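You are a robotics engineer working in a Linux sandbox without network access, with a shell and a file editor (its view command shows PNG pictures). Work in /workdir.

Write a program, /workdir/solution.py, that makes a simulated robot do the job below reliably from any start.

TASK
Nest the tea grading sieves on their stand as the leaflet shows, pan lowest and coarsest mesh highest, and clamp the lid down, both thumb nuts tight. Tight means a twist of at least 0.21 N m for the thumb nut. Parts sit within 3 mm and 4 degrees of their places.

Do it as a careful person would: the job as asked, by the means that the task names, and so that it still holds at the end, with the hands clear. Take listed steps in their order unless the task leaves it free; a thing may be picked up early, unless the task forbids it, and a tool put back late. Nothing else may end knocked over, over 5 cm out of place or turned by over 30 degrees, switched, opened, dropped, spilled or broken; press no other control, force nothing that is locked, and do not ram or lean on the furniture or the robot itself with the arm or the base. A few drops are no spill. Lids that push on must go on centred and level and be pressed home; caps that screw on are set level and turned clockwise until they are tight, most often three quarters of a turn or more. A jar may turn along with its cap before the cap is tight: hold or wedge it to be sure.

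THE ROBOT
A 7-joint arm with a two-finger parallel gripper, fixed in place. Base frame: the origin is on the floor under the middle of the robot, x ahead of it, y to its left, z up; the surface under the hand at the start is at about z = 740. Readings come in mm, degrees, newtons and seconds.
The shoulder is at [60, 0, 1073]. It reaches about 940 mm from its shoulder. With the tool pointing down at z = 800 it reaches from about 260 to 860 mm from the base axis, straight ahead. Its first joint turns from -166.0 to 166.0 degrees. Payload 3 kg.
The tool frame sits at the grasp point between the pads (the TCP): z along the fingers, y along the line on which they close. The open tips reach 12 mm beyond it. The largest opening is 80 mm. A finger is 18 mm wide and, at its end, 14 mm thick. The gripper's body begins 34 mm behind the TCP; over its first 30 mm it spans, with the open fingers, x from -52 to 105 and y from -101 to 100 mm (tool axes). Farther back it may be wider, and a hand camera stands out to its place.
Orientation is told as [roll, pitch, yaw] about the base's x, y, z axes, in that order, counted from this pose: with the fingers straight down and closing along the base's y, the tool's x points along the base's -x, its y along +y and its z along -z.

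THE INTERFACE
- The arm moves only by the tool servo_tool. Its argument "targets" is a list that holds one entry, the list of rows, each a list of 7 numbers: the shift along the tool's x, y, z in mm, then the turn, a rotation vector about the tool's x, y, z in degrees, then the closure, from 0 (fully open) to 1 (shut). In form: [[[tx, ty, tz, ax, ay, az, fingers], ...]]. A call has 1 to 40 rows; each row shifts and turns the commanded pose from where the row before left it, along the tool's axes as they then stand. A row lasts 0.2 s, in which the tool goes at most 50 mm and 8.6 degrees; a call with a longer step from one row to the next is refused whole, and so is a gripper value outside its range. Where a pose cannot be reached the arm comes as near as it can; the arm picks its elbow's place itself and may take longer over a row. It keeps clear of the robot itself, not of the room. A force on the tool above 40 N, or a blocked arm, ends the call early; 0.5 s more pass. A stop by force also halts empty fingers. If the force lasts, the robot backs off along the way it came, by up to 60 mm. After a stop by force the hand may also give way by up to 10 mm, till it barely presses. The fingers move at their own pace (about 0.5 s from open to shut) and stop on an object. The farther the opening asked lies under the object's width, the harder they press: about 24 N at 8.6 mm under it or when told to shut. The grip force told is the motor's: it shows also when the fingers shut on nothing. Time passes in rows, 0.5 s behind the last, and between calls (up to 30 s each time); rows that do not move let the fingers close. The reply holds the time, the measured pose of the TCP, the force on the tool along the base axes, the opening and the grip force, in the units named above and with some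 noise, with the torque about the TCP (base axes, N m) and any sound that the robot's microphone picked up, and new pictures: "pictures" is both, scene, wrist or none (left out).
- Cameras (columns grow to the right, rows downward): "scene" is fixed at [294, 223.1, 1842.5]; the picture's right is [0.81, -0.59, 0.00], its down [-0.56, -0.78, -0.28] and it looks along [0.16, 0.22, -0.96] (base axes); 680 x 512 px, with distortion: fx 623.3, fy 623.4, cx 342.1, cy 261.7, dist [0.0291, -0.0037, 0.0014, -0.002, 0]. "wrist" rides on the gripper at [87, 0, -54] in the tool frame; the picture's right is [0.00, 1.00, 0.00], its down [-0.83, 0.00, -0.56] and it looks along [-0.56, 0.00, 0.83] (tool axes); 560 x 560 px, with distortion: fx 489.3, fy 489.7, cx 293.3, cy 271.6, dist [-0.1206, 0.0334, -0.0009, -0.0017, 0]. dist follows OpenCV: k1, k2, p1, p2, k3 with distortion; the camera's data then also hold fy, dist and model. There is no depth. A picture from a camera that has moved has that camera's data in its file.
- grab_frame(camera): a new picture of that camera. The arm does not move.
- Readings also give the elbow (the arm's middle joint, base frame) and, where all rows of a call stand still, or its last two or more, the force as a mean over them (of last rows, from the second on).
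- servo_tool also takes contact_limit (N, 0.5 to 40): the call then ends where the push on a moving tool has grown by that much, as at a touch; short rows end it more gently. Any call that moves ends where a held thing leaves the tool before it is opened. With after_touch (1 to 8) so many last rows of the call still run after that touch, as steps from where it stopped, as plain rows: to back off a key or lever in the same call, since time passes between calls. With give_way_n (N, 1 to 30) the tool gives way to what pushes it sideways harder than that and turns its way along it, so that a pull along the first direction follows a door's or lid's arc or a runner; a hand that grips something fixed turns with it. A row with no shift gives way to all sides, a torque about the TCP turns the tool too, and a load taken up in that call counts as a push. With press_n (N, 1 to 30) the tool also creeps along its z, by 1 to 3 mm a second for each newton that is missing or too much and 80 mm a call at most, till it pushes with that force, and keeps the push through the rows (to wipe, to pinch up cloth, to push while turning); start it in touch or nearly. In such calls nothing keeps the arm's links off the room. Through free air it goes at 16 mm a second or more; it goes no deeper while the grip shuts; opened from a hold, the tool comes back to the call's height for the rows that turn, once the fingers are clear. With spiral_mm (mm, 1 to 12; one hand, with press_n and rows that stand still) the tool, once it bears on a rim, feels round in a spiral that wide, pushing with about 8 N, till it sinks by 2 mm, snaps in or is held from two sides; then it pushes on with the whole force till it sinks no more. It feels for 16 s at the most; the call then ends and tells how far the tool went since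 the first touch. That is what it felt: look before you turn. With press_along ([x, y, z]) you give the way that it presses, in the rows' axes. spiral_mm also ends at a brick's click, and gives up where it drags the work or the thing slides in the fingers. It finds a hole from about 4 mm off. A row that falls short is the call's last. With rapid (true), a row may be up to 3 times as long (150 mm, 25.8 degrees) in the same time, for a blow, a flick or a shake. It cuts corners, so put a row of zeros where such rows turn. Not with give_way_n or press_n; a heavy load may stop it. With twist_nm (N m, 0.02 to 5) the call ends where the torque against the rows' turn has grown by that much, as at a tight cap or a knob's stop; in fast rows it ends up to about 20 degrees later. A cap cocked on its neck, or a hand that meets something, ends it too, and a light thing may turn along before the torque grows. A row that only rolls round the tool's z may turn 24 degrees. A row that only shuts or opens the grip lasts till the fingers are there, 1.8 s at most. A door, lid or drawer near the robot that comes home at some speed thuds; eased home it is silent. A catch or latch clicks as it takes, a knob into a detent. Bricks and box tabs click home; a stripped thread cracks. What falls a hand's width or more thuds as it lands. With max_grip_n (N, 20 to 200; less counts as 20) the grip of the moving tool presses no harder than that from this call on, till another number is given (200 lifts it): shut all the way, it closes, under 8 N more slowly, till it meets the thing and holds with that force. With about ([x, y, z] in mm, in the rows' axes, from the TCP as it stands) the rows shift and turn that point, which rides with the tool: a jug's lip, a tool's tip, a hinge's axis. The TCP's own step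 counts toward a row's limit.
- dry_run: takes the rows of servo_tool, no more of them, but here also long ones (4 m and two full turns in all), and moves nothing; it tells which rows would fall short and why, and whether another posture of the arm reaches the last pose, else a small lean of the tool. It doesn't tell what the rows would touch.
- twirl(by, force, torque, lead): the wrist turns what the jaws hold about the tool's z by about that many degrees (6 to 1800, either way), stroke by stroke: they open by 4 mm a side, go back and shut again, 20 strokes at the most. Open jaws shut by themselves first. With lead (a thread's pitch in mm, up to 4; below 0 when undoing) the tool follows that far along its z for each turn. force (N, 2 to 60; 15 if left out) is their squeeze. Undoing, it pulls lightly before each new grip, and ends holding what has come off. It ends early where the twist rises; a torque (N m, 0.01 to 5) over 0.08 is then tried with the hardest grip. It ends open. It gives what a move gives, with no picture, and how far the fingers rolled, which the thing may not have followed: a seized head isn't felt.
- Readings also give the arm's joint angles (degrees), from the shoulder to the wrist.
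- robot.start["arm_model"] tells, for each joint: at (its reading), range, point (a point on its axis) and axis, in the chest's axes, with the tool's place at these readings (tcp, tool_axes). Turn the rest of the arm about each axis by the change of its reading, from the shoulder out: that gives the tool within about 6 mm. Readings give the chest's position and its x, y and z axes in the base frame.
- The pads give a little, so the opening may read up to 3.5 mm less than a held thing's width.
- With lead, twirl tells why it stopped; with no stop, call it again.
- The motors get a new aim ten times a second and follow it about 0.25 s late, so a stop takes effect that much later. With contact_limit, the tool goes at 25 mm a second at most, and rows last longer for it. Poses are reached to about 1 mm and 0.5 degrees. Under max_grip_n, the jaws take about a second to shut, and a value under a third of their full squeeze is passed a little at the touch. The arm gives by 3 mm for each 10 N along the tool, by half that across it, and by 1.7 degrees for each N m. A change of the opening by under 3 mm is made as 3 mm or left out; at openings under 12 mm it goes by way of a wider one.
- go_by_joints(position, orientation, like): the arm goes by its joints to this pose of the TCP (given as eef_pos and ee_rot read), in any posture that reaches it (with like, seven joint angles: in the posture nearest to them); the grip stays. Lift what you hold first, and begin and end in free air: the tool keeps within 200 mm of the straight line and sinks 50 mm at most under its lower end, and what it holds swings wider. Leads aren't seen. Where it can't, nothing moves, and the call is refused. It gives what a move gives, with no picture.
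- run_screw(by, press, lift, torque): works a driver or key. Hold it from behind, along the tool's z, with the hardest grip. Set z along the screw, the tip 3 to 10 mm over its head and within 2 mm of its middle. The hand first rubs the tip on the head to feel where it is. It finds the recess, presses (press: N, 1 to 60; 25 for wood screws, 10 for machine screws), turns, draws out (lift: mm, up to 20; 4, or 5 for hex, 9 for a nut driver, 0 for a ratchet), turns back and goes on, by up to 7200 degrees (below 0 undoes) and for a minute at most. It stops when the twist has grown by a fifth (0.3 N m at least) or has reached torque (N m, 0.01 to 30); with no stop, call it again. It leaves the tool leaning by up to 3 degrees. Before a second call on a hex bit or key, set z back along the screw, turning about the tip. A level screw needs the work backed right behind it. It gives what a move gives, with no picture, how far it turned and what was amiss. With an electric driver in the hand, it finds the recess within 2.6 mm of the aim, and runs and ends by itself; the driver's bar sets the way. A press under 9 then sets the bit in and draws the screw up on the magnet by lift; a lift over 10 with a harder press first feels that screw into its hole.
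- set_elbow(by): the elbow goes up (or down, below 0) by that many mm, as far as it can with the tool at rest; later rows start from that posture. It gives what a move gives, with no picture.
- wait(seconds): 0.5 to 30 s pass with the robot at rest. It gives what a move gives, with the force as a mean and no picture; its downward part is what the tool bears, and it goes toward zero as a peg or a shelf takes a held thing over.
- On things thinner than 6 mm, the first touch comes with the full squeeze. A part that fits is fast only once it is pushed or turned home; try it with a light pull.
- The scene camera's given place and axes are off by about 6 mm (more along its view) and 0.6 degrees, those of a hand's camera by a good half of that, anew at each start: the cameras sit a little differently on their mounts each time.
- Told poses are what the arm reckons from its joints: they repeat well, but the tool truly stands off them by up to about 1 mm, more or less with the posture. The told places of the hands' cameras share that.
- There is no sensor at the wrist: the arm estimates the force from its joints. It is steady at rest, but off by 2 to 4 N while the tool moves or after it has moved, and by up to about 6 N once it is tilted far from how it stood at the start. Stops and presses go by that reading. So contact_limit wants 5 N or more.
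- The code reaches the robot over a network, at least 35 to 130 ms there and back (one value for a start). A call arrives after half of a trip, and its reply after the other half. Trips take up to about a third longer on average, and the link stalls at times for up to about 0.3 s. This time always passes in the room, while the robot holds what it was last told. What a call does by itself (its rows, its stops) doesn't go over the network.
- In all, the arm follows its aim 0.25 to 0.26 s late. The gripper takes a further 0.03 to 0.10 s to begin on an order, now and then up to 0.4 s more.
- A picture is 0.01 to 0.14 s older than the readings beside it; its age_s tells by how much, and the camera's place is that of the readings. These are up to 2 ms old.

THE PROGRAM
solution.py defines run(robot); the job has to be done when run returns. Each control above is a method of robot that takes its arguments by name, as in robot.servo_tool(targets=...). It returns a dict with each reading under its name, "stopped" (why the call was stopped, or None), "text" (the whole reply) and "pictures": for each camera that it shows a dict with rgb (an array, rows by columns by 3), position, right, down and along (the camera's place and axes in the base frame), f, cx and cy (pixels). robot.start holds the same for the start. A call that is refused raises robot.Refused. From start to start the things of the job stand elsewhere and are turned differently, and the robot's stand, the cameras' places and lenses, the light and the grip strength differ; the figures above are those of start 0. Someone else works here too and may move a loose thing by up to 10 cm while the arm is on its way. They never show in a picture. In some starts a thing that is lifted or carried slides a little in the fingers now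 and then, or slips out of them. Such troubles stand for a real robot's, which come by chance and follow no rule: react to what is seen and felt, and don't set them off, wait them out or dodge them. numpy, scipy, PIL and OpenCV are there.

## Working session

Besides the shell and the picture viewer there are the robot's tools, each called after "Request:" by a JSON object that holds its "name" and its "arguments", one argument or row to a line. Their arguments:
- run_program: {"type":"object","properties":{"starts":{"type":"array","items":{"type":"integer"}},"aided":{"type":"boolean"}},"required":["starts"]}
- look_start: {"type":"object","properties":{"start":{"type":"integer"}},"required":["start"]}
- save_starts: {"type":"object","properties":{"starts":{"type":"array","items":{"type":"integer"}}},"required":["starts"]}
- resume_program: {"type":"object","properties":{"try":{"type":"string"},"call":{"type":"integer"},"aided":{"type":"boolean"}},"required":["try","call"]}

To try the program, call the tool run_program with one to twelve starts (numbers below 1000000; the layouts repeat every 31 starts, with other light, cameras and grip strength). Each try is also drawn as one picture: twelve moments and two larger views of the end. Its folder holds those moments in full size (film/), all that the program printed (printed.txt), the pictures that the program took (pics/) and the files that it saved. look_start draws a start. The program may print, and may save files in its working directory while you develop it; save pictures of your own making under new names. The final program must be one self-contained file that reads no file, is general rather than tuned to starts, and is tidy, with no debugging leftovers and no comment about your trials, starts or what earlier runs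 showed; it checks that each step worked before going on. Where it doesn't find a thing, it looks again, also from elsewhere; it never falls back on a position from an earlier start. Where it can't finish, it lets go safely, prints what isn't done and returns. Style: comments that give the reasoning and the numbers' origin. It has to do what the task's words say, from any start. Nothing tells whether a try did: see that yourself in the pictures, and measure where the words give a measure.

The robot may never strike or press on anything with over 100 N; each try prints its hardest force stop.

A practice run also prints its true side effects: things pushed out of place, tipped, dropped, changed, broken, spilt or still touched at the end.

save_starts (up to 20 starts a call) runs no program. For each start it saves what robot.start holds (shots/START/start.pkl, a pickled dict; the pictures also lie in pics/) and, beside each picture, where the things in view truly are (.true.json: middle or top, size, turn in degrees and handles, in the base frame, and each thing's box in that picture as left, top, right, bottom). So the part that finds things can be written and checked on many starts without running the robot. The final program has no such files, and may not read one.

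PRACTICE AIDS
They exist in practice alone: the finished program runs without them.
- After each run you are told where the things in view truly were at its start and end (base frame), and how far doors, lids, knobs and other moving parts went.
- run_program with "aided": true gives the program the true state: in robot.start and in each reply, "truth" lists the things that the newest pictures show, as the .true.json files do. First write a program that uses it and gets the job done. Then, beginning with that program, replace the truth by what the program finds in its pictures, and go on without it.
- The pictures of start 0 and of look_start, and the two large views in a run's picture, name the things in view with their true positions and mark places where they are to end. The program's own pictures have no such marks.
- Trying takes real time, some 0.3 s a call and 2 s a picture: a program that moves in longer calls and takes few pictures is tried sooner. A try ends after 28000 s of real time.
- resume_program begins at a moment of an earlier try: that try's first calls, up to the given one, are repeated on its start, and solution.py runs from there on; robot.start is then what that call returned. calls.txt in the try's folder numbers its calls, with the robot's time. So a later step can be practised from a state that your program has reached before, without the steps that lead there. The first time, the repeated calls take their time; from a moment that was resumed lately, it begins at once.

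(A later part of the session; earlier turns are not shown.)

```bash
cd /workdir && cat src/d_see.py src/e_fit.py
```

```text
# ----------------------------------------------------------------------------------------------
# Pictures, and the rough search for things in them by colour
# ----------------------------------------------------------------------------------------------
# Points of the table's plane from 200 to 960 mm from the shoulder, which is as far as a leaning hand gets.
WORK_AREA = grid(np.arange(-400, 1030, 15), np.arange(-960, 961, 15), [TABLE])
WORK_AREA = WORK_AREA[np.abs(np.hypot(WORK_AREA[:, 0] - 60.0, WORK_AREA[:, 1]) - 580.0) < 380.0]


def ramp(value, zero, one):
    return np.clip((value - zero) / (one - zero), 0.0, 1.0)


def chroma(logs):
    """Hue in degrees (0 red, 120 green) and saturation, from logs less the table's; the paper counts as white."""
    red, blue = np.exp(logs[..., 0] + 0.03), np.exp(logs[..., 1] - 0.13)
    u, v = 2 * red - 1 - blue, 3 ** 0.5 * (1 - blue)
    return np.degrees(np.arctan2(v, u)), np.hypot(u, v) / (red + 1 + blue)


class View:
    """One picture with its camera. `pose` has x to the right, y down and z along the view."""

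    def __init__(self, picture):
        axes = np.array([picture["right"], picture["down"], picture["along"]], float).T
        self.told = self.pose = Pose(picture["position"], Rotation.from_matrix(axes).as_matrix())
        self.focal = np.array([picture["f"], picture.get("fy", picture["f"])], float)
        self.centre = np.array([picture["cx"], picture["cy"]], float)
        self.dist = picture.get("dist", [0.0] * 5)
        self.rgb = np.asarray(picture["rgb"], np.float32)
        self.open = np.ones(self.rgb.shape[:2], np.uint8)    # 0 where the robot itself is in the way
        # Edges are sought with colour counting more than brightness, which shadows and glints change too.
        smooth = cv2.GaussianBlur(self.rgb, (0, 0), 0.7)
        self.smooth = 1.5 * smooth - 1.1 * smooth.mean(2, keepdims=True)
        self.colours = {}

    def project(self, points):
        """Pixel positions; far outside the picture for points that are behind or beside the camera."""
        local = self.pose.local(points)
        x, y = (local[..., i] / np.maximum(local[..., 2], 1.0) for i in (0, 1))
        k1, k2, p1, p2, k3 = self.dist
        rr = x * x + y * y
        near = np.minimum(rr, 1.5)
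        radial = 1 + near * (k1 + near * (k2 + near * k3))
        bent = np.stack([x * radial + 2 * p1 * x * y + p2 * (rr + 2 * x * x),
                         y * radial + 2 * p2 * x * y + p1 * (rr + 2 * y * y)], -1)
        return np.where((local[..., 2:] > 1.0) & (rr[..., None] < 4.0), bent * self.focal + self.centre, -1e3)

    def hide(self, spheres):
        """Mark what these spheres (x, y, z, radius) cover."""
        depths = self.pose.local(spheres[:, :3])[:, 2]
        for pixel, depth, radius in zip(self.project(spheres[:, :3]), depths, spheres[:, 3]):
            if pixel[0] > -1e3:
                size = self.focal[0] * radius / max(depth, radius)
                cv2.circle(self.open, tuple(int(v) for v in pixel), int(size), 0, -1)

    def cover(self, points):
        """Mark what a convex thing with these corners covers."""
        pixels = self.project(points)
        pixels = np.rint(pixels[pixels[:, 0] > -1e3]).astype(np.int32)
        if len(pixels):
            cv2.fillConvexPoly(self.open, cv2.convexHull(pixels), 0)

    def hide_fingers(self, tool, opening):
        for side in (-1, 1):
            ends = grid([-11, 11], side * (opening / 2 + np.array([-1.5, 16.0])), [13.0])
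            roots = grid([-12, 12], side * (opening / 2 + np.array([-1.5, 34.0])), [-34.0])
            self.cover(tool.apply(np.vstack([ends, roots])))

    def read(self, image, pixels):
        """The values of an image at these pixels; NaN outside the picture and on the robot."""
        column, row = (np.rint(pixels[..., i]).astype(int) for i in (0, 1))
        height, width = self.open.shape
        seen = (column >= 0) & (column < width) & (row >= 0) & (row < height)
        column, row = column * seen, row * seen
        values = image[row, column].astype(np.float32)
        values[~(seen & (self.open[row, column] > 0))] = np.nan
        return values

    def inside(self, pixels, margin):
        """Which pixels lie this far inside the picture and not on the robot."""
        within = (pixels > margin).all(-1) & (pixels < np.array(self.open.shape[::-1]) - 1 - margin).all(-1)
        return within & ~np.isnan(self.read(self.open, pixels))

    def sample(self, colour, points):
        return self.read(self.colours[colour], self.project(points))

    def logs(self, blur):
        """Log red/green, log blue/green and log green: a colour cast or a shadow only adds to these."""
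        red, green, blue = cv2.split(np.log(cv2.GaussianBlur(self.rgb, (0, 0), blur) + 2.0))
        return np.dstack([red - green, blue - green, green])

    def classify(self, table):
        """How well each pixel matches each material, from its logs less the table's.

        The materials lie at (0, 0, 0) table, (0.2, -1.0, -0.6) brass, (0.27, -0.07, -0.8) the bar,
        (-0.18, 0.34, -0.9) the stand, (0, 0.04, -0.65) mesh and (-0.03, 0.13, 0.1) paper. The table's own
        spread is 0.01 in colour, and shadows darken it by up to 0.4.
        """
        logs = self.logs(1.0) - np.float32(table)
        red, blue, light = cv2.split(logs)
        hue, saturation = chroma(logs)
        brass = ramp(blue, -0.25, -0.5)
        brown = ramp(red, 0.07, 0.15) * ramp(hue, 30.0, 25.0)
        slate = ramp(blue, 0.17, 0.26) * ramp(red, -0.07, -0.13) * ramp(light, -0.2, -0.4)
        self.colours = {
            "table": ramp(np.hypot(red, blue), 0.09, 0.05) * ramp(light, -0.6, -0.35),
            "brass": brass, "brown": brown, "slate": slate,
            "grey": ramp(light, -0.2, -0.45) * (1 - brass) * (1 - slate) * (1 - brown / 2),
            "paper": ramp(blue, 0.05, 0.09) * ramp(light, -0.45, -0.25),
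            "hue": hue, "saturation": saturation, "band": ramp(saturation, 0.08, 0.27),
        }
        for name in ("brass", "brown", "slate"):
            self.colours["not " + name] = 1 - self.colours[name]


def table_colour(view):
    """The logs of the commonest colour in the table's plane."""
    values = view.read(view.logs(1.5), view.project(WORK_AREA))
    values = values[~np.isnan(values[:, 0])]
    if len(values) < 40:
        raise Trouble("the table is not in view")
    values = values[::1 + len(values) // 1500]
    alike = np.linalg.norm((values[:, None] - values) * [1, 1, 0.1], axis=2) < 0.04
    # The wood is the yellowest of the large surfaces; the floor, the walls and the paper are bluer.
    counts = alike.sum(1)
    common = np.flatnonzero(counts > 0.4 * counts.max())
    rough = values[common, 1].min()
    common = common[values[common, 1] < rough + 0.06]
    return np.median(values[alike[common[counts[common].argmax()]]], axis=0)


def frame(length, width, z, step=12.0):
    """Points along a rectangle's edges; its length lies along y."""
    x, y = (np.linspace(-size / 2, size / 2, 2 + int(size / step)) for size in (width, length))
    return np.vstack([grid(x, y[[0, -1]], [z]), grid(x[[0, -1]], y, [z])])


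def opposite(points):
    """Pairs of points on opposite sides of the middle; a pair matches only as well as its worse point."""
    return np.stack([points, points * [-1, -1, 1]], axis=1)


# For each kind: the spacing of the search, the turns to try, and groups of points of the part, each with the
# material that it should show and the share of it that must. The first group also picks the places to try.
PATTERNS = {
    "stand": (6.0, range(0, 180, 4), [
        ("slate", 0.7, np.vstack([frame(PLATE_LENGTH - 12, PLATE_WIDTH - 12, PLATE_HEIGHT),
                                  frame(PLATE_LENGTH - 50, PLATE_WIDTH - 30, PLATE_HEIGHT, 30.0)])),
        ("not slate", 0.75, frame(PLATE_LENGTH + 20, PLATE_WIDTH + 20, PLATE_HEIGHT / 2)),
        ("table", 0.1, opposite(frame(PLATE_LENGTH + 70, PLATE_WIDTH + 70, 0, 30.0)))]),
    "bar": (3.0, range(0, 180, 3), [
        ("brown", 0.65, frame(BAR_LENGTH - 8, BAR_WIDTH - 12, 20.0)),
        ("not brown", 0.7, frame(BAR_LENGTH + 16, BAR_WIDTH + 18, 15.0)),
        ("table", 0.1, opposite(frame(BAR_LENGTH + 40, BAR_WIDTH + 50, 0, 30.0)))]),
    "lid": (4.0, [0], [
        ("brass", 0.65, np.vstack([circle(47, LID_PLATE, 24), circle(37, LID_PLATE, 18)])),
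        ("not brass", 0.7, circle(13, LID_HEIGHT, 10)),
        ("not brass", 0.7, circle(62, LID_PLATE / 2, 24))]),
    "pan": (4.0, [0], [
        ("brass", 0.8, np.vstack([circle(47, 20, 24), circle(33, 20, 12)])),
        ("brass", 0.8, circle(13, LID_HEIGHT, 10)),
        ("not brass", 0.6, circle(64, RING_HEIGHT / 2, 24))]),
    "sieve": (4.0, [0], [
        ("grey", 0.6, np.vstack([circle(46, 20, 24), circle(33, 20, 16), circle(15, 20, 8)])),
        ("not brass", 0.8, circle(36, 20, 12)),
        ("table", 0.15, opposite(circle(68, RING_HEIGHT / 2, 30)))]),
    "nut": (2.0, [0], [
        ("brass", 0.6, circle(11, NUT_HEIGHT - 2, 12)),
        ("not brass", 0.8, circle(26, NUT_HEIGHT / 2, 16)),
        ("table", 0.15, opposite(circle(30, NUT_HEIGHT / 2, 16)))]),
}


def match(view, groups, places, yaws):
    """The score of a pattern at each place with its best turn (0 where it does not fit), and that turn."""
    scores = np.zeros((len(yaws), len(places)))
    for row, yaw in zip(scores, yaws):
        alive = np.arange(len(places))
        for colour, least, points in groups:
            pattern = points.reshape(len(points), -1, 3) @ turn(UP, yaw).T
            values = view.sample(colour, places[alive, None, None] + pattern).min(2)
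            seen = (~np.isnan(values)).sum(1)
            share = np.nansum(values, axis=1) / np.maximum(seen, 1)
            fits = (share >= least) & (seen >= (0.6 if points.ndim == 2 else 0.3) * len(points))
            row[alive] = np.where(fits, row[alive] + share / len(groups), 0.0)
            alive = alive[fits]
    return scores.max(0), np.asarray(yaws)[scores.argmax(0)]


def detect(view, kind, within=np.inf):
    """The likely poses of things of a kind that stand within this distance of the camera, the best first."""
    spacing, yaws, groups = PATTERNS[kind]
    area = WORK_AREA[view.inside(view.project(WORK_AREA), 0.0) & (np.hypot(*(WORK_AREA - view.pose.p).T[:2]) < within)]
    if not len(area):
        return []
    places = grid(*(np.arange(area[:, i].min(), area[:, i].max(), spacing) for i in (0, 1)), [TABLE])
    colour, _, points = groups[0]
    probes = [[0, 0, points[0, 2]]] if len(yaws) > 1 else points[:12:4]
    hits = sum(view.sample(colour, places + probe) > 0.4 for probe in probes)
    places = places[hits > 0]
    scores, turns = match(view, groups, places, yaws)
    found = []
    while len(scores) and scores.max() > 0:
        best = scores.argmax()
        distance = np.linalg.norm(places - places[best], axis=1)
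        # The score has a flat top, so its middle is taken.
        top = (distance < 20.0) & (scores > scores[best] - 0.015)
        found.append(upright(places[top].mean(0), turns[best]))
        scores[distance < {"nut": 28.0, "bar": 150.0}.get(kind, 90.0)] = 0.0
    return found


def detect_leaflet(view, stand):
    """The leaflet stands behind the stand: paper inside its border, the table before and beside it."""
    half = LEAFLET_WIDTH / 2
    groups = [("paper", 0.5, np.vstack([board([5], np.linspace(5 - half, half - 5, 20)),
                                        board(np.linspace(5, 150, 8), [5 - half, half - 5])])),
              ("paper", 0.4, board(np.linspace(20, 160, 5), np.linspace(20 - half, half - 20, 9))),
              ("table", 0.3, np.vstack([grid([-12], np.linspace(-half, half, 16), [0]),
                                        board(np.linspace(0, 150, 8), [-12 - half, half + 12])]))]
    places = stand.apply(grid(np.arange(80, 260, 6), np.arange(-240, 241, 6), [0]))
    scores, turns = match(view, groups, places, stand.yaw + np.arange(-40, 41, 3))
    best = scores.argmax()
    return upright(places[best], turns[best]) if scores[best] > 0 else None


def arm_spheres(kin, angles):
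    """Spheres that cover the robot at these joint angles."""
    tool, points, _ = kin.forward(np.asarray(angles, float))
    chain = [kin.shoulder - UP * 330.0, kin.shoulder, points[3], points[5], tool.apply([0, 0, -210]),
             tool.apply([0, 0, -90])]
    links = np.vstack([np.linspace(a, b, 8) for a, b in zip(chain, chain[1:])])
    hand = tool.apply([[0, -65, -75], [0, 65, -75], [0, -35, -15], [0, 35, -15], [75, 0, -70]])
    return np.vstack([balls(links, 105.0), balls(hand, 55.0)])


# ----------------------------------------------------------------------------------------------
# Exact poses: the edges that a thing should show are fitted to those in the picture
# ----------------------------------------------------------------------------------------------
class Edge:
    """Points on an edge, with its direction and the way out across it.

    With a material, the edge is taken only where that lies inside and not outside. One without is
    used in the last rounds of a fit alone, when it can no longer be mistaken for its neighbour.
    """

    def __init__(self, points, along, out, material):
        self.points, self.material = np.asarray(points, float), material
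        self.along, self.out = (np.broadcast_to(v, self.points.shape) for v in (along, out))


def arc(eye, radius, z, side, material=None, out=(1, 0), centre=(0, 0, 0)):
    """The part of a level circle that `eye` sees; `out` is given as (radial, upward).

    side: "near" or "far" as an outer wall there faces the eye or not, "all", or "inside" for what shows
    of a ring's inner wall through its opening.
    """
    radial = circle(1.0, 0.0, int(np.clip(4 * radius, 30, 150)))
    points = radial * radius + UP * z
    sight = eye - centre - points
    facing = (radial * sight).sum(1) / np.linalg.norm(sight, axis=1)
    if side == "inside":
        crossing = points + sight * (RING_HEIGHT - z) / np.maximum(sight[:, 2:], 1.0)
        keep = (facing < -0.15) & (np.hypot(crossing[:, 0], crossing[:, 1]) < RING_INSIDE)
    else:
        keep = {"near": facing > 0.12, "far": facing < -0.03, "all": facing < 2.0}[side]
    radial = radial[keep]
    return Edge(points[keep] + centre, np.cross(UP, radial), out[0] * radial + out[1] * UP, material)


def flanks(eye, radius, low, high, material=None, centre=(0, 0, 0)):
    """The two upright outlines of a cylinder; there are none from nearly overhead."""
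    sight = eye - centre
    spread = np.degrees(np.arccos(min(1.0, radius / max(np.hypot(sight[0], sight[1]), 1e-6))))
    heights = np.linspace(low, high, 2 + int((high - low) / 4) if spread > 20.0 else 0)
    radial = np.repeat([heading(bearing(sight) + s * spread) for s in (-1, 1)], len(heights), axis=0)
    return Edge(radial * radius + np.outer(np.tile(heights, 2), UP) + centre, UP, radial, material)


def box_outline(eye, half_x, half_y, low, high, material):
    """The outline of a box: its upper edges where a side faces away, its lower edges where one faces the eye."""
    edges = []
    for out, reach, span in (((1, 0, 0), half_x, half_y), ((-1, 0, 0), half_x, half_y),
                             ((0, 1, 0), half_y, half_x), ((0, -1, 0), half_y, half_x)):
        out = np.array(out, float)
        along = np.cross(UP, out)
        middle = out * reach + UP * (low if eye @ out > reach else high)
        points = middle + np.outer(np.linspace(3 - span, span - 3, 20 + int(span / 5)), along)
        edges.append(Edge(points, along, out, material))
    return edges


def stand_edges(eye):
    # The plate's edges are rounded, so its outline lies between 5.5 and 13 mm.
    edges = box_outline(eye, PLATE_WIDTH / 2, PLATE_LENGTH / 2, 5.5, 13.0, "slate")
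    edges.append(arc(eye, SEAT_RADIUS, SEAT_TOP, "all"))
    for centre in grid([0], [-POST_OFFSET, POST_OFFSET], [0]):
        edges += [flanks(eye, POST_RADIUS, 90.0, POST_SHOULDER - 4, centre=centre),
                  arc(eye, POST_RADIUS, POST_SHOULDER, "near", centre=centre),
                  flanks(eye, STUD_RADIUS, POST_SHOULDER + 12, STUD_TOP - 4, centre=centre),
                  arc(eye, STUD_TIP, STUD_TOP, "near", centre=centre)]
    return edges


def rim_edges(eye, material):
    return [arc(eye, RING_RADIUS, RING_HEIGHT, "far", material), arc(eye, RING_RADIUS, RING_HEIGHT, "near"),
            arc(eye, RING_INSIDE, RING_HEIGHT - RIM_BEVEL, "far")]


def sieve_edges(eye):
    return rim_edges(eye, None) + [
        arc(eye, radius, z, side, "band", (0, out))
        for radius, side, heights in ((RING_RADIUS, "near", OUTER_BAND), (RING_INSIDE, "inside", INNER_BAND))
        for z, out in zip(heights, (-1, 1))]


def pan_edges(eye):
    return rim_edges(eye, "brass") + [arc(eye, RING_RADIUS, SKIRT, "near", "brass")]


def lid_edges(eye):
    return [arc(eye, RING_RADIUS - 0.3, LID_PLATE, "far", "brass"), arc(eye, RING_RADIUS - 0.3, SKIRT, "near", "brass"),
            arc(eye, KNOB_RADIUS, LID_HEIGHT, "far", "not brass"), arc(eye, KNOB_RADIUS, LID_HEIGHT, "near"),
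            arc(eye, KNOB_RADIUS, LID_PLATE + 0.8, "near", "not brass")]


def bar_edges(eye):
    return (box_outline(eye, BAR_WIDTH / 2, BAR_LENGTH / 2, 0.5, BAR_HEIGHT, "brown")
            + [arc(eye, BAR_HOLE, BAR_HEIGHT, "all", centre=centre)
               for centre in grid([0], [-POST_OFFSET, POST_OFFSET], [0])])


def nut_edges(eye):
    """From any side, as a nut may have fallen over: the joint outline of its disc and its boss, and its hole."""
    # The disc's faces end halfway between the crests and the roots of its ribs.
    disc, boss = (NUT_RADIUS - 0.7, NUT_RADIUS, BOSS_HEIGHT, NUT_HEIGHT), (BOSS_RADIUS, BOSS_RADIUS, 0.0, BOSS_HEIGHT)
    edges = []
    for (radius, crest, low, high), (other, _, other_low, other_high) in ((disc, boss), (boss, disc)):
        for edge in (arc(eye, radius, high, "far" if eye[2] > high else "near", "brass", (1, 1)),
                     arc(eye, radius, low, "far" if eye[2] < low else "near", "brass", (1, -1)),
                     flanks(eye, crest, low + 1, high - 1, "brass")):
            # A point is on the joint outline if the line of sight through it misses the other cylinder.
            sight = edge.points[:, None] + np.arange(-30, 31)[:, None] * unit(eye)
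            free = ((np.hypot(sight[..., 0], sight[..., 1]) > other + 0.5)
                    | (sight[..., 2] < other_low - 0.5) | (sight[..., 2] > other_high + 0.5)).all(1)
            edges.append(Edge(edge.points[free], edge.along[free], edge.out[free], "brass"))
    if abs(unit(eye)[2]) > 0.3:
        edges.append(arc(eye, NUT_HOLE, NUT_HEIGHT if eye[2] > 0 else 0.0, "all"))
    return edges


EDGES = {"stand": stand_edges, "sieve": sieve_edges, "pan": pan_edges, "lid": lid_edges, "bar": bar_edges,
         "nut": nut_edges}


def find_edges(view, pose, edges, reach):
    """Looks across each edge point for the edge in the picture, up to `reach` pixels away.

    Returns the points that are in view, their pixels and unit normals there, how far along the normal the
    edge was found (NaN for none), and whether their edge has a material.
    """
    materials = np.concatenate([np.full(len(edge.points), edge.material or "") for edge in edges])
    points, along, out = (np.vstack([getattr(edge, name) for edge in edges]) for name in ("points", "along", "out"))
    pixels = view.project(pose.apply(points))
    seen = view.inside(pixels, 4.0)
    materials, points, along, out, pixels = (a[seen] for a in (materials, points, along, out, pixels))
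    if not seen.any():
        return points, pixels, pixels, np.zeros(0), materials != ""
    tangent = view.project(pose.apply(points + 0.3 * along)) - pixels
    normal = tangent[:, ::-1] * [1, -1] / np.maximum(np.linalg.norm(tangent, axis=1), 1e-9)[:, None]
    normal *= np.where(((view.project(pose.apply(points + 0.3 * out)) - pixels) * normal).sum(1) < 0, -1, 1)[:, None]
    # Samples lie half a pixel apart; the contrast is taken over 2 pixels, the material over 5.
    offsets = np.arange(-np.ceil(2 * reach) - 6, np.ceil(2 * reach) + 7) / 2
    line = (pixels[:, None] + offsets[:, None] * normal[:, None]).astype(np.float32)

    def profile(image, rows=slice(None)):
        return cv2.remap(image, line[rows], None, cv2.INTER_LINEAR, borderMode=cv2.BORDER_REPLICATE)

    colour = profile(view.smooth)
    contrast = np.linalg.norm(colour[:, 7:-3] - colour[:, 3:-7], axis=2)
    peaks = (contrast[:, 1:-1] >= contrast[:, :-2]) & (contrast[:, 1:-1] > contrast[:, 2:]) & (contrast[:, 1:-1] > 5.0)
    score = peaks * np.sqrt(contrast[:, 1:-1]) * np.exp(-0.5 * (offsets[6:-6] / reach) ** 2)
    for material in set(materials) - {""}:
        share = profile(view.colours[material], materials == material)
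        score[materials == material] *= ramp(share[:, 1:-11] - share[:, 11:-1], 0.2, 0.7)
    row, best = np.arange(len(score)), score.argmax(1)
    before, at, after = (contrast[row, best + i] for i in range(3))
    found = offsets[6:-6][best] + 0.25 * (after - before) / np.maximum(2 * at - before - after, 1e-6)
    return points, pixels, normal, np.where(score[row, best] > 0, found, np.nan), materials != ""


def fit(kind, arrange, spread, reaches, start=None):
    """Finds the numbers that make the edges of a thing lie on the seen ones.

    arrange(numbers) gives a list of (view, pose of the thing). `spread` is how far from 0 each number is
    expected to be, and `reaches` how many mm each round looks for the edges. Returns the numbers and a score:
    the share of the edge points that then lie on a seen edge.
    """
    spread = np.asarray(spread, float)
    numbers = np.zeros(len(spread)) if start is None else np.array(start, float)
    for reach in reaches:
        matches, scales = [], []
        for view, pose in arrange(numbers):
            eye = pose.local(view.pose.p)
            edges = EDGES[kind](eye)
            scale = view.focal[0] / np.median(np.linalg.norm(np.vstack([e.points for e in edges]) - eye, axis=1))
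            edges = [edge for edge in edges if edge.material or reach <= 1.0 or reach * scale <= 3.0]
            matches.append(find_edges(view, pose, edges, max(2.0, reach * scale)))
            scales.append(np.full(len(matches[-1][0]), scale))
        pixels, normal, found, sure = (np.concatenate([match[i] for match in matches]) for i in (1, 2, 3, 4))
        scales, good = np.concatenate(scales), ~np.isnan(found)
        if good.sum() < 12:
            return numbers, 0.0
        slopes = np.empty((len(found), len(numbers)))
        for i, step in enumerate(0.02 * np.eye(len(numbers))):
            moved = [view.project(pose.apply(points))
                     for (view, pose), (points, *_) in zip(arrange(numbers + step), matches)]
            slopes[:, i] = ((np.vstack(moved) - pixels) * normal).sum(1) / 0.02
        J, wanted, change = slopes[good], found[good], np.zeros(len(numbers))
        for width in np.geomspace(reach, reach / 8, 5):
            # Outliers fade as the width shrinks. Neighbours share their errors, so each counts as 1.5 pixels off.
            misfit = (wanted - J @ change) / np.maximum(width * scales[good], 0.6)
            weights = 1.0 / (1.5 * (1.0 + misfit ** 2)) ** 2
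            change = np.linalg.solve((J.T * weights) @ J + np.diag(spread ** -2),
                                     (J.T * weights) @ wanted - numbers / spread ** 2)
        numbers = numbers + change
    close = np.abs(np.nan_to_num(found - slopes @ change, nan=99.0)) < 1.0 + 0.25 * scales
    # An edge without a material can match by chance, so it counts less. The 10 keeps a few points at the
    # picture's border from scoring well.
    weights = np.where(sure, 1.0, 0.4)
    return numbers, weights[close].sum() / (weights.sum() + 10.0)
```

```bash
cd /workdir && cat src/f_eyes.py; cat res.py dev.py t_st.py t_nut.py; ls runs
```

```text
# ----------------------------------------------------------------------------------------------
# Keeping track of things
# ----------------------------------------------------------------------------------------------
BAND_HUES = {"red": 5.0, "orange": 23.0, "yellow": 44.0, "green": 120.0, "blue": -141.0}
KINDS = ("bar", "lid", "pan", "sieve", "nut")
REACHES = (9.0, 5.0, 2.0, 1.0, 0.8, 0.6)
SEEN = 0.42     # the least score of a fit: a part in plain view scores 0.6 to 0.9, a mistake under 0.3

# How far a pose may be off, as shifts along and turns about its own axes.
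STANDING = (8.0, 8.0, 0.2, 0.05, 0.05, 4.0)
LOOSE = (12.0, 12.0, 12.0, 10.0, 10.0, 6.0)
ON_STUD = (0.7, 0.7, 5.0, 2.0, 2.0, 1.0)
HELD = (4.0, 1.5, 6.0, 1.5, 4.0, 2.0)       # in the tool's axes: the pads fix y, but a part can slide and swing


def measure(view, kind, pose, spread, shifts=((0, 0, 0),), held=Pose([0, 0, 0])):
    """The score and the pose of the best of the fits that begin at these shifts from a pose.

    The spread and the shifts are along the axes of `pose`, and `held` is the part's pose in those axes.
    """
    def fitted(start, reaches):
        numbers, score = fit(kind, lambda six: [(view, start.nudged(six) @ held)], spread, reaches)
        return score, start.nudged(numbers)

    # A pose that is nearly right is best fitted from close by, where no other edge can draw it away.
    best = fitted(pose, REACHES[2:])
    for shift in shifts:
        best = max(best, fitted(pose @ Pose(shift), REACHES), key=lambda result: result[0])
    # A fit is held back a little towards where it began, so the best one is begun anew.
    score, pose = max(best, fitted(best[1], REACHES[1:]), key=lambda result: result[0])
    return score, pose @ held


def reconsider_nut(view, score, pose):
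    """The given fit of a nut, or a clearly better one with the nut lying on the table in some other way.

    It can stand, lean on its boss and its disc, lie on its rim, or lie upside down.
    """
    spot, best = upright(at_height(pose.apply(DISC), TABLE)), (score + 0.08, pose)
    for yaw, tilt in [(0, 0.0), *itertools.product(range(0, 360, 30), (44.0, 90.0)), (0, 180.0)]:
        nut = Part("nut", Pose([0, 0, 0], turn(UP, yaw) @ turn([0, 1, 0], tilt)))
        resting = nut.pose.shifted(-at_height(nut.pose.apply(DISC), nut.lowest))
        best = max(best, measure(view, "nut", spot, STANDING[:5] + (15.0,), held=resting), key=lambda m: m[0])
    return (score, pose) if best[1] is pose else best


def name_of(view, kind, pose):
    """A sieve is named by the hue of the strongest colours on its bands."""
    if kind != "sieve":
        return kind
    eye = pose.local(view.pose.p)
    points = pose.apply(np.vstack([arc(eye, RING_RADIUS, z, "near").points for z in (15, 19, 23)]
                                  + [arc(eye, RING_INSIDE, np.mean(INNER_BAND), "inside").points]))
    hues, saturations = view.sample("hue", points), np.nan_to_num(view.sample("saturation", points))
    hues = hues[saturations > max(0.15, np.percentile(saturations, 60))]
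    votes = {colour: (np.abs(wrap(hues - hue)) < (9.0 if 0 < hue < 60 else 30.0)).sum()
             for colour, hue in BAND_HUES.items()}
    colour = max(votes, key=votes.get)
    return f"{colour} sieve" if votes[colour] > max(10, 0.6 * len(hues)) else kind


class Eyes:
    def __init__(self, robot, arm, room):
        self.robot, self.arm, self.room = robot, arm, room
        self.mount = np.zeros(6)    # how the hand's camera really sits, against its given pose
        self.table = None           # the table's colour in the hand's camera
        self.scene = None           # the scene camera's latest picture
        self.scene_shift = np.zeros(3)
        self.calibrated = False

    def look(self):
        view = View(self.robot.grab_frame(camera="wrist")["pictures"]["wrist"])
        view.pose = view.told.nudged(self.mount)
        view.hide_fingers(self.arm.pose, self.arm.width)
        view.classify(table_colour(view) if self.table is None else self.table)
        return view

    def look_down(self):
        self.scene = view = View(self.robot.grab_frame(camera="scene")["pictures"]["scene"])
        view.pose = view.told.shifted(self.scene_shift)
        view.hide(arm_spheres(self.arm.kin, self.arm.reply["joint angles"]))
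        view.classify(table_colour(view))
        return view

    def cover_posts(self, view):
        for side in (-1, 1):
            post = np.vstack([circle(POST_RADIUS + 1, z, 8) for z in (PLATE_HEIGHT, POST_SHOULDER)]
                             + [circle(STUD_RADIUS + 1, STUD_TOP, 8)])
            view.cover(self.room.stand.apply(post + [0, side * POST_OFFSET, 0]))

    def cover_stack(self, view):
        for part in self.room.parts:
            if part.placed:
                view.cover(part.pose.apply(part.outline()))

    # ---- the stand ---------------------------------------------------------------------------
    def spot_stand(self, view):
        """Its rough pose, or None. It looks the same from both sides, so x is taken away from the robot."""
        for pose in detect(view, "stand"):
            away = self.arm.kin.azimuth(pose.p)
            return upright(pose.p, away + wrap(pose.yaw - away, 180.0))
        return None

    def calibrate(self, views):
        """Views from all round give the stand's pose and the mount of the hand's camera together."""
        self.table = np.median([table_colour(view) for view in views], axis=0)
        for view in views:
            view.classify(self.table)
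        spotted = [pose for pose in map(self.spot_stand, views) if pose and gap(pose.p, self.room.stand.p) < 120.0]
        if not spotted:
            raise Trouble("the stand is not in the hand's pictures")
        rough = upright(np.median([pose.p for pose in spotted], axis=0), np.median([pose.yaw for pose in spotted]))

        def arrange(numbers):
            for view in views:
                view.pose = view.told.nudged(numbers[:6])
            return [(view, rough @ upright([*numbers[6:8], 0], numbers[8])) for view in views]

        numbers, score = fit("stand", arrange, (4, 4, 4, 0.5, 0.5, 0.5, 20, 20, 5), (14, 8, 4, 2.5, 2, 1.5, 1.5))
        if score < 0.5:
            raise Trouble("the stand could not be measured")
        self.mount, self.room.stand, self.calibrated = numbers[:6], arrange(numbers)[0][1], True
        # The scene camera is off by a centimetre or two at the table; the stand shows by how much.
        seen = self.spot_stand(self.scene)
        if seen and gap(seen.p, self.room.stand.p) < 50.0:
            self.scene_shift = self.scene_shift + self.room.stand.p - seen.p
            self.scene.pose = self.scene.told.shifted(self.scene_shift)
        leaflets = (detect_leaflet(view, self.room.stand) for view in [self.scene] + views)
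        self.room.leaflet = next((pose for pose in leaflets if pose), None)

    def follow_stand(self, view):
        """Measures the stand again and takes the stack along if it has been moved. Returns whether it is seen."""
        self.cover_stack(view)
        score, pose = measure(view, "stand", self.room.stand, STANDING)
        if score < SEEN:
            score, pose = measure(view, "stand", self.spot_stand(view) or self.room.stand, STANDING)
        change = upright(at_height(pose.p, TABLE), pose.yaw) @ self.room.stand.inverse()
        if score >= SEEN and (gap(pose.p, self.room.stand.p) > 1.5 or pose.angle_to(self.room.stand) > 0.8):
            self.room.stand = change @ self.room.stand
            for part in self.room.parts:
                if part.placed:
                    part.pose = change @ part.pose
        return score >= SEEN

    # ---- loose things ------------------------------------------------------------------------
    def take_stock(self, view):
        """Enters what a picture roughly shows and is not yet known; a closer look confirms it later."""
        self.cover_stack(view)
        for kind in KINDS:
            for pose in detect(view, kind):
                new = Part(kind, pose)
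                if not any(new.overlaps(part) for part in self.room.parts):
                    self.room.parts.append(new)

    def guess(self, name):
        """A loose part of this name, else a sieve whose colour has not been seen yet, else None.

        The one nearest to the stand comes first, since it gets harder to reach as the stand fills.
        """
        loose = sorted((part for part in self.room.parts if not part.placed),
                       key=lambda part: gap(part.pose.p, self.room.stand.p))
        named = [part for part in loose if part.name == name]
        return next(iter(named or [part for part in loose if name.endswith(part.name)]), None)

    def observe(self, view):
        """Enters the parts in a picture from high up, in place of what was believed of them. Returns them."""
        self.cover_posts(view)
        self.cover_stack(view)
        seen = []
        for kind in KINDS:
            for rough in detect(view, kind, 420.0):
                levels = (TABLE, TABLE + REST_HEIGHT) if kind == "bar" else (TABLE,)
                score, pose = max((measure(view, kind, rough.at(z), STANDING) for z in levels), key=lambda m: m[0])
                if kind == "nut" and score < 0.75:
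                    score, pose = reconsider_nut(view, score, pose)
                part = Part(kind, pose)
                if score < 0.55:
                    # It may have been dropped onto the edge of something.
                    other, pose = measure(view, kind, rough, LOOSE, grid([-8, 8], [-8, 8], [10]))
                    if other > max(score + 0.15, 0.55) and TABLE - 3.0 < pose.p[2] < TABLE + 45.0:
                        score, part.pose = other, pose
                if score >= SEEN and part.shown(view) > 0.7 and not any(part.overlaps(p) for p in seen):
                    part.name = name_of(view, kind, part.pose)
                    seen.append(part)
        placed = {part.name for part in self.room.parts if part.placed and part.kind != "nut"}
        seen = [part for part in seen if part.name not in placed | {"sieve"}]

        def outdated(old):
            bare = np.nan_to_num(view.sample("table", old.pose.apply(old.outline()))).mean() > 0.8
            return bare or any(old.overlaps(new) or old.name == new.name != "nut" for new in seen)

        self.room.parts = seen + [old for old in self.room.parts
                                  if old.placed or old.kind == "rest" or not outdated(old)]
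        # The bar's rest is hidden under it, and stays behind when the bar is taken.
        if not any(part.kind == "rest" for part in self.room.parts):
            self.room.parts += [Part("rest", part.pose.at(TABLE)) for part in seen
                                if part.kind == "bar" and part.pose.p[2] > TABLE + REST_HEIGHT / 2]
        return seen

    def locate(self, part, view, spread=STANDING, shifts=((0, 0, 0),)):
        """Measures a part near its believed pose. Returns whether it is there."""
        level = upright(part.pose.p, part.pose.yaw)
        score, pose = measure(view, part.kind, level, spread, shifts, level.inverse() @ part.pose)
        if part.kind == "nut" and score < 0.75 and part.lowest < TABLE + 3.0:
            score, pose = reconsider_nut(view, score, pose)
        there = score >= SEEN and name_of(view, part.kind, pose) == part.name
        if there:
            part.pose = pose
        return there

    def in_hand(self, part, held):
        """The pose of a part in the hand; it may have slid down since it was `held`."""
        tool = self.arm.pose
        score, pose = measure(self.look(), part.kind, tool, HELD, grid([0], [0], [0, 4, 8, 12]), held)
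        if score < 0.3:
            raise Trouble(f"the {part.name} sits askew in the hand")
        return tool.inverse() @ pose

    def bare_spots(self, part, now):
        """Yields the places for a part where the table is bare on all sides, the nearest first."""
        room = self.room
        x, y, _ = SIZES[part.kind]
        area = grid(np.linspace(-x - 45, x + 45, 9), np.linspace(-y - 40, y + 40, 19), [0])
        cloud = room.cloud(part)[:, :3]
        spots = [(gap(p, now.p) + 0.5 * abs(twist) + 3.0 * max(0.0, 290.0 - gap(p, room.stand.p)), p, twist)
                 for p in WORK_AREA[::3] for twist in (range(-90, 90, 30) if part.kind == "bar" else [0])
                 if 380.0 < gap(p, room.kin.shoulder) < 680.0 and gap(p, room.stand.p) > 220.0]
        for _, p, twist in sorted(spots, key=lambda spot: spot[0]):
            pose = upright(p, now.yaw + twist)
            if (np.nan_to_num(self.scene.sample("table", pose.apply(area))).mean() > 0.985
                    and part.distance(pose.local(cloud) * [1, 1, 0]).min() > 35.0):
                yield pose

import pickle
def resume(robot,d,pic,layout,first):
    """Rebuild the job as it was at a logged picture, and go on from a step."""
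    st=pickle.load(open(f'/workdir/shots/{layout}/start.pkl','rb')); L=json.load(open(f'/workdir/runs/{d}/log.json')); e=L[pic]
    class R:
        start=dict(robot.start,arm_model=st['arm_model'],pictures=st['pictures']); Refused=robot.Refused
        def __getattr__(s,n): return getattr(robot,n)
    job=Job(R()); E=job.eyes; job.arm.closure=1-job.arm.width/80 if robot.start['finger_force']<5 else 1.0
    E.mount=np.array(e['mount']); E.table=np.array(e['table']); E.calibrated=True; job.room.stand=upright(e['stand'][:3],e['stand'][3])
    for n,placed,p,Rm in e['parts']:
        q=Part(n.split()[-1],Pose(p,Rm)); q.name=n; q.placed=placed; job.room.parts.append(q)
        if n=='nut' and placed: job.nuts[int(np.sign(job.room.stand.local(q.pose.p)[1]))]=q
    import sys; sys.path.insert(0,'/workdir'); import data
    s=[x for x in data.load_run(f'/workdir/runs/{d}')[:pic] if x['camera']=='scene'][0]
    E.scene=v=View(data.picture(s)); v.hide(arm_spheres(job.arm.kin,s['q'])); v.classify(table_colour(v))
    seen=E.spot_stand(v); E.scene_shift=job.room.stand.p-seen.p; v.pose=v.told.shifted(E.scene_shift); job.room.leaflet=detect_leaflet(v,job.room.stand)
    left=job.plan(); left=left[[s[0] for s in left].index(first):]
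    return job,left
def go(job,left,n=99):
    left=left[:n]
    while left and job.persist(*left[0][1:]) is not False: left.pop(0)
    job.withdraw(); print('left',[s[0] for s in left])
import json,traceback
np.set_printoptions(precision=1,suppress=True,linewidth=200)
KIND={'brass pan':'pan','sieve lid':'lid','thumb nut':'nut','clamp bar':'bar'}
TW=[None]; LOG=[]; JOB=None; CUR=['']; TRUTH=[[]]; DETAIL=[]
_print=print
def note(*a):
    DETAIL.append(f"{JOB.arm.reply['time']:7.1f} "+' '.join(str(x) for x in a)); open('detail.txt','w').write('\n'.join(DETAIL)+'\n')
def print(*a):
    note(*a); _print(int(JOB.arm.reply['time']),CUR[0],*[str(x)[:110] for x in a])
class Tap:
    def __init__(s,robot): s.r=robot; s.start=robot.start; s.Refused=robot.Refused
    def __getattr__(s,n): return getattr(s.r,n)
    def twirl(s,**k):
        TW[0]=s.r.twirl(**k); return TW[0]
    def grab_frame(s,camera):
        g=s.r.grab_frame(camera=camera); arm=JOB.arm; r=arm.reply; TRUTH[0]=g.get('truth',[])
        fr=[f.name for f in traceback.extract_stack()][:-1]; tag='/'.join(fr[fr.index('persist')+1:]) if 'persist' in fr else ''
        LOG.append(dict(tag=tag,camera=camera,time=r['time'],p=arm.pose.p.tolist(),R=arm.pose.R.tolist(),truth=TRUTH[0],q=r['joint angles'],width=r['width'],part=CUR[0],campos=list(g['pictures'][camera]['position']),
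            mount=JOB.eyes.mount.tolist(),table=None if JOB.eyes.table is None else JOB.eyes.table.tolist(),stand=JOB.room.stand and [*JOB.room.stand.p.tolist(),JOB.room.stand.yaw],
            parts=[(p.name,p.placed,p.pose.p.tolist(),p.pose.R.tolist()) for p in JOB.room.parts],held=JOB.load and (JOB.grip.held.p.tolist(),JOB.grip.held.R.tolist())))
        json.dump(LOG,open('log.json','w')); note('  pic',len(LOG)-1,tag)
        return g
def err(name,kind,pose):
    mid=pose.apply([0,0,SIZES[kind][2]/2]); l=[t for t in TRUTH[0] if KIND.get(t['name'],t['name'])==name]
    if not l: return ''
    t=min(l,key=lambda t:np.linalg.norm(mid-t['centre'])); return f"ERR {mid-t['centre']} truetilt {t['tilt']}"
def hook(cls,name,after,before=None):
    f=getattr(cls,name)
    def g(self,*a,**k):
        if before: before(self,*a,**k)
        r=f(self,*a,**k); after(self,r,*a,**k); return r
    setattr(cls,name,g)
LAST=[0]
_measure=measure
def measure(*a,**k):
    r=_measure(*a,**k); LAST[0]=r[0]; return r
hook(Eyes,'locate',lambda s,r,part,*a:note('  locate',part.name,r,f'{LAST[0]:.2f}',part.pose.p,f'tilt {part.pose.tilt:.1f}','in stand',s.room.stand.local(part.pose.p),err(part.name,part.kind,part.pose)))
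hook(Eyes,'in_hand',lambda s,r,part,held:note('  in_hand',part.name,f'{LAST[0]:.2f}','change',(held.inverse()@r).p,f'{held.angle_to(r):.1f}deg w',s.arm.width,err(part.name,part.kind,s.arm.pose@r)))
hook(Eyes,'observe',lambda s,r,v:note('  observe',[f'{p.name} {p.pose.p} {p.pose.tilt:.0f} {err(p.name,p.kind,p.pose)}' for p in r]))
hook(Eyes,'take_stock',lambda s,r,v:note('  stock',[f'{p.name} {p.pose.p[:2].round()}' for p in s.room.parts if not p.placed]))
hook(Eyes,'calibrate',lambda s,r,v:note('  stand',s.room.stand.p,round(s.room.stand.yaw,1),'mount',s.mount,'shift',s.scene_shift,'leaflet',s.room.leaflet and s.room.stand.local(s.room.leaflet.p)))
hook(Eyes,'follow_stand',lambda s,r,v:note('  follow',r,f'{LAST[0]:.2f}',s.room.stand.p,round(s.room.stand.yaw,1)))
hook(Job,'find',lambda s,r,n:note('found',n,r.pose.p),lambda s,n:CUR.__setitem__(0,n))
hook(Job,'pick',lambda s,r,p,**k:note('picked',p.name,f'room {s.grip.room:.0f} lean {s.grip.pose.tilt:.0f} roll {s.arm.kin.roll(s.grip.pose):.0f}'))
hook(Job,'release',lambda s,r:note('released at',s.arm.pose.p))
hook(Arm,'feel',lambda s,r,by,*a:note('  feel',by[2].round(1),r,'z',s.pose.p[2]))
hook(Arm,'twirl',lambda s,r,a,o:note('  twirl',round(a),r,s.pose.p,f'tilt {s.pose.tilt:.1f}',[TW[0].get(k) for k in('fingers rolled','strokes','joint angles','stopped')],'squeeze',s.squeeze))
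def _sent(s,st,poses,**o):
    if st and 'as much as was asked' not in st or 'press_n' in o: note('  STOP',s.reply['text'].replace('\n',' | '))
    if 'press_n' in o: _print(int(s.reply['time']),CUR[0],'spiral')
hook(Arm,'send',_sent)
_init=Job.__init__
def init(s,robot):
    global JOB
    JOB=s; _init(s,Tap(robot))
Job.__init__=init
import json,numpy as np,glob,re,sys
for d in sorted(sum((glob.glob(f'runs/{p}_*') for p in sys.argv[1:]),[])):
    try: L=json.load(open(d+'/log.json'))
    except: continue
    out=[];S0=None;last=(0,0,0)
    for e in L:
        T={t['name']:t for t in e['truth']}
        if 'sieve stand' not in T: continue
        s=np.array([*T['sieve stand']['centre'][:2],T['sieve stand']['yaw']])
        if S0 is None: S0=s
        v=tuple((s-S0).astype(int).tolist())
        if v!=last: out.append(f"{e['time']:.0f} {e['tag'].split('/')[0][:5]}:{v[0]},{v[1]},{v[2]}")
        last=v
    print(d[5:],' | '.join(out))
import json,numpy as np,glob,re,sys
for d in sorted(sum((glob.glob(f'runs/{p}_*') for p in sys.argv[1:]),[])):
    try: L=json.load(open(d+'/log.json'))
    except: continue
    tw=[(float(l.split()[0]),l) for l in open(d+'/detail.txt') if ' twirl ' in l]
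    out=[];last=None
    for e in L:
        if 'height' not in e['tag']: continue
        n=[t for t in e['truth'] if t['name']=='thumb nut']
        if not n: continue
        t=min(n,key=lambda t:np.hypot(*(np.array(t['centre'][:2])-e['p'][:2])))
        w=[l for tt,l in tw if 0<=e['time']-tt<2.5]
        if w:
            m=re.search(r'twirl (-?\d+) (T|F).*tilt [\d.]+ \[([-\d.]+), (\d+)',w[0])
            out.append(f"{m[2]}{float(m[3]):.0f}>{(last-t['yaw']-int(m[1])*(m[2]=='F')+180)%360-180:.0f}"); tot=(first-t['yaw']+180)%360-180; out[-1]+=f' x={tot:.0f}'*(m[2]=='T')
        else: out.append('|'); first=t['yaw']
        last=t['yaw']
    print(d[5:],' '.join(out))
002_start1
004_start1
005_start9
006_start9
007_start1
008_start9
009_start9
010_start9
011_start40
012_start40
013_start41
013_start42
013_start43
013_start44
013_start45
013_start46
014_start47
014_start48
014_start49
014_start50
014_start51
014_start52
015_start50
016_start50
017_start53
017_start54
017_start55
017_start56
017_start57
017_start58
017_start59
017_start79
018_start56
018_start58
019_start56
019_start58
020_start62
020_start63
020_start64
020_start65
020_start66
020_start67
020_start68
020_start69
020_start70
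020_start71
020_start87
020_start89
021_start62
022_start62
023_start62
024_start62
025_start101
025_start102
025_start110
025_start72
025_start73
025_start74
025_start75
025_start76
025_start77
025_start91
025_start92
025_start93
026_start92
027_start92
028_start92
029_start102
030_start102
031_start120
031_start121
031_start122
031_start123
031_start124
031_start125
031_start126
031_start127
031_start128
031_start129
031_start130
031_start131
```

```bash
cd /workdir && python t_nut.py 031; python t_st.py 031; cat TODO.txt; ls runs/031_start121 | head -20
```

```text
031_start120 | F720>-2 F720>-1 F372>-1 F100>0 F100>6 F100>-10 T63>70 x=14 | F720>4 F720>9 F460>0 F100>-11 F100>-10 T63>80 x=12
031_start121 | F720>0 F720>0 F356>1 F100>3 F100>-11 F100>-10 T63>91 x=10 | F720>1 F720>0 F469>0 F100>0 F100>0 F100>-40 F100>-98 T11>0 x=12
031_start122 | F720>0 F720>0 F529>0 F100>-13 F100>-11 F100>-75 T59>1 x=11 | F720>-3 F720>2 F457>-1 F100>-8 F100>-9 T63>91 x=9
031_start123 | F720>0 F720>-1 F438>0 F100>-10 F100>-10 F100>-10 T59>23 x=10 | F720>0 F720>1 F438>1 F100>0 F100>-1 F100>-9 F100>-98 F100>-99 T43>0 x=13
031_start124 | F720>-4 F720>1 F571>1 F100>1 T84>61 x=11 | F720>-9 F720>0 F562>0 F100>0 F100>-26 T21>8 x=15
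031_start125 | F720>-6 F720>0 F489>0 F100>6 F100>-1 F100>-56 T21>0 x=12 | F720>1 F720>0 F440>0 F100>0 F100>0 T63>86 x=7
031_start126 | F720>-9 F720>1 F572>-1 F100>1 F100>-29 F100>-100 T53>1 x=16 | F720>0 F720>0 F502>1 F100>1 F100>-2 T60>25 x=8
031_start127 | F720>4 F720>6 F499>1 F100>-4 F100>0 T73>25 x=11 | F720>0 F720>1 F517>0 F100>0 F100>0 T11>14 x=12
031_start128 | F720>10 F720>0 F519>0 F100>0 F100>-4 F100>-94 T1>1 x=12 | F720>0 F720>0 F429>0 F100>-7 F100>-11 F100>-10 F100>-71 T77>1 x=11
031_start129 | F720>0 F720>0 F532>0 F100>8 T63>90 x=10 | F720>-10 F720>0 F594>-1 F100>-10 T63>63 x=16
031_start130 | F720>1 F720>1 F498>2 F100>0 F100>3 T66>25 x=9 | F720>-15 F720>1 F506>-1 F100>-11 F100>-10 T63>65 x=15
031_start131 | F720>2 F720>8 F450>0 F100>0 F100>-10 T63>82 x=12 | F720>7 F720>-1 F524>0 F100>1 T63>101 x=12
031_start120 625 tight:0,-1,0 | 815 tight:-1,-1,0
031_start121 596 tight:-1,0,0 | 724 tight:-2,0,0 | 746 tight:-2,0,-1 | 807 tight:-2,0,0 | 899 tight:-2,1,0
031_start122 
031_start123 587 tight:-1,0,0 | 923 tight:-2,0,0
031_start124 704 tight:-1,0,0
031_start125 459 fit_n:1,0,0 | 632 tight:0,0,0 | 672 tight:0,-1,0
031_start126 
031_start127 
031_start128 662 tight:-1,0,0
031_start129 
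031_start130 
031_start131 603 tight:0,-1,0
- layout 17: nut behind right post, no grip with conservative wrist model
- check colour<->mesh order in all layouts
calls.txt
detail.txt
film
film.png
log.json
pics
printed.txt
solution.py
```

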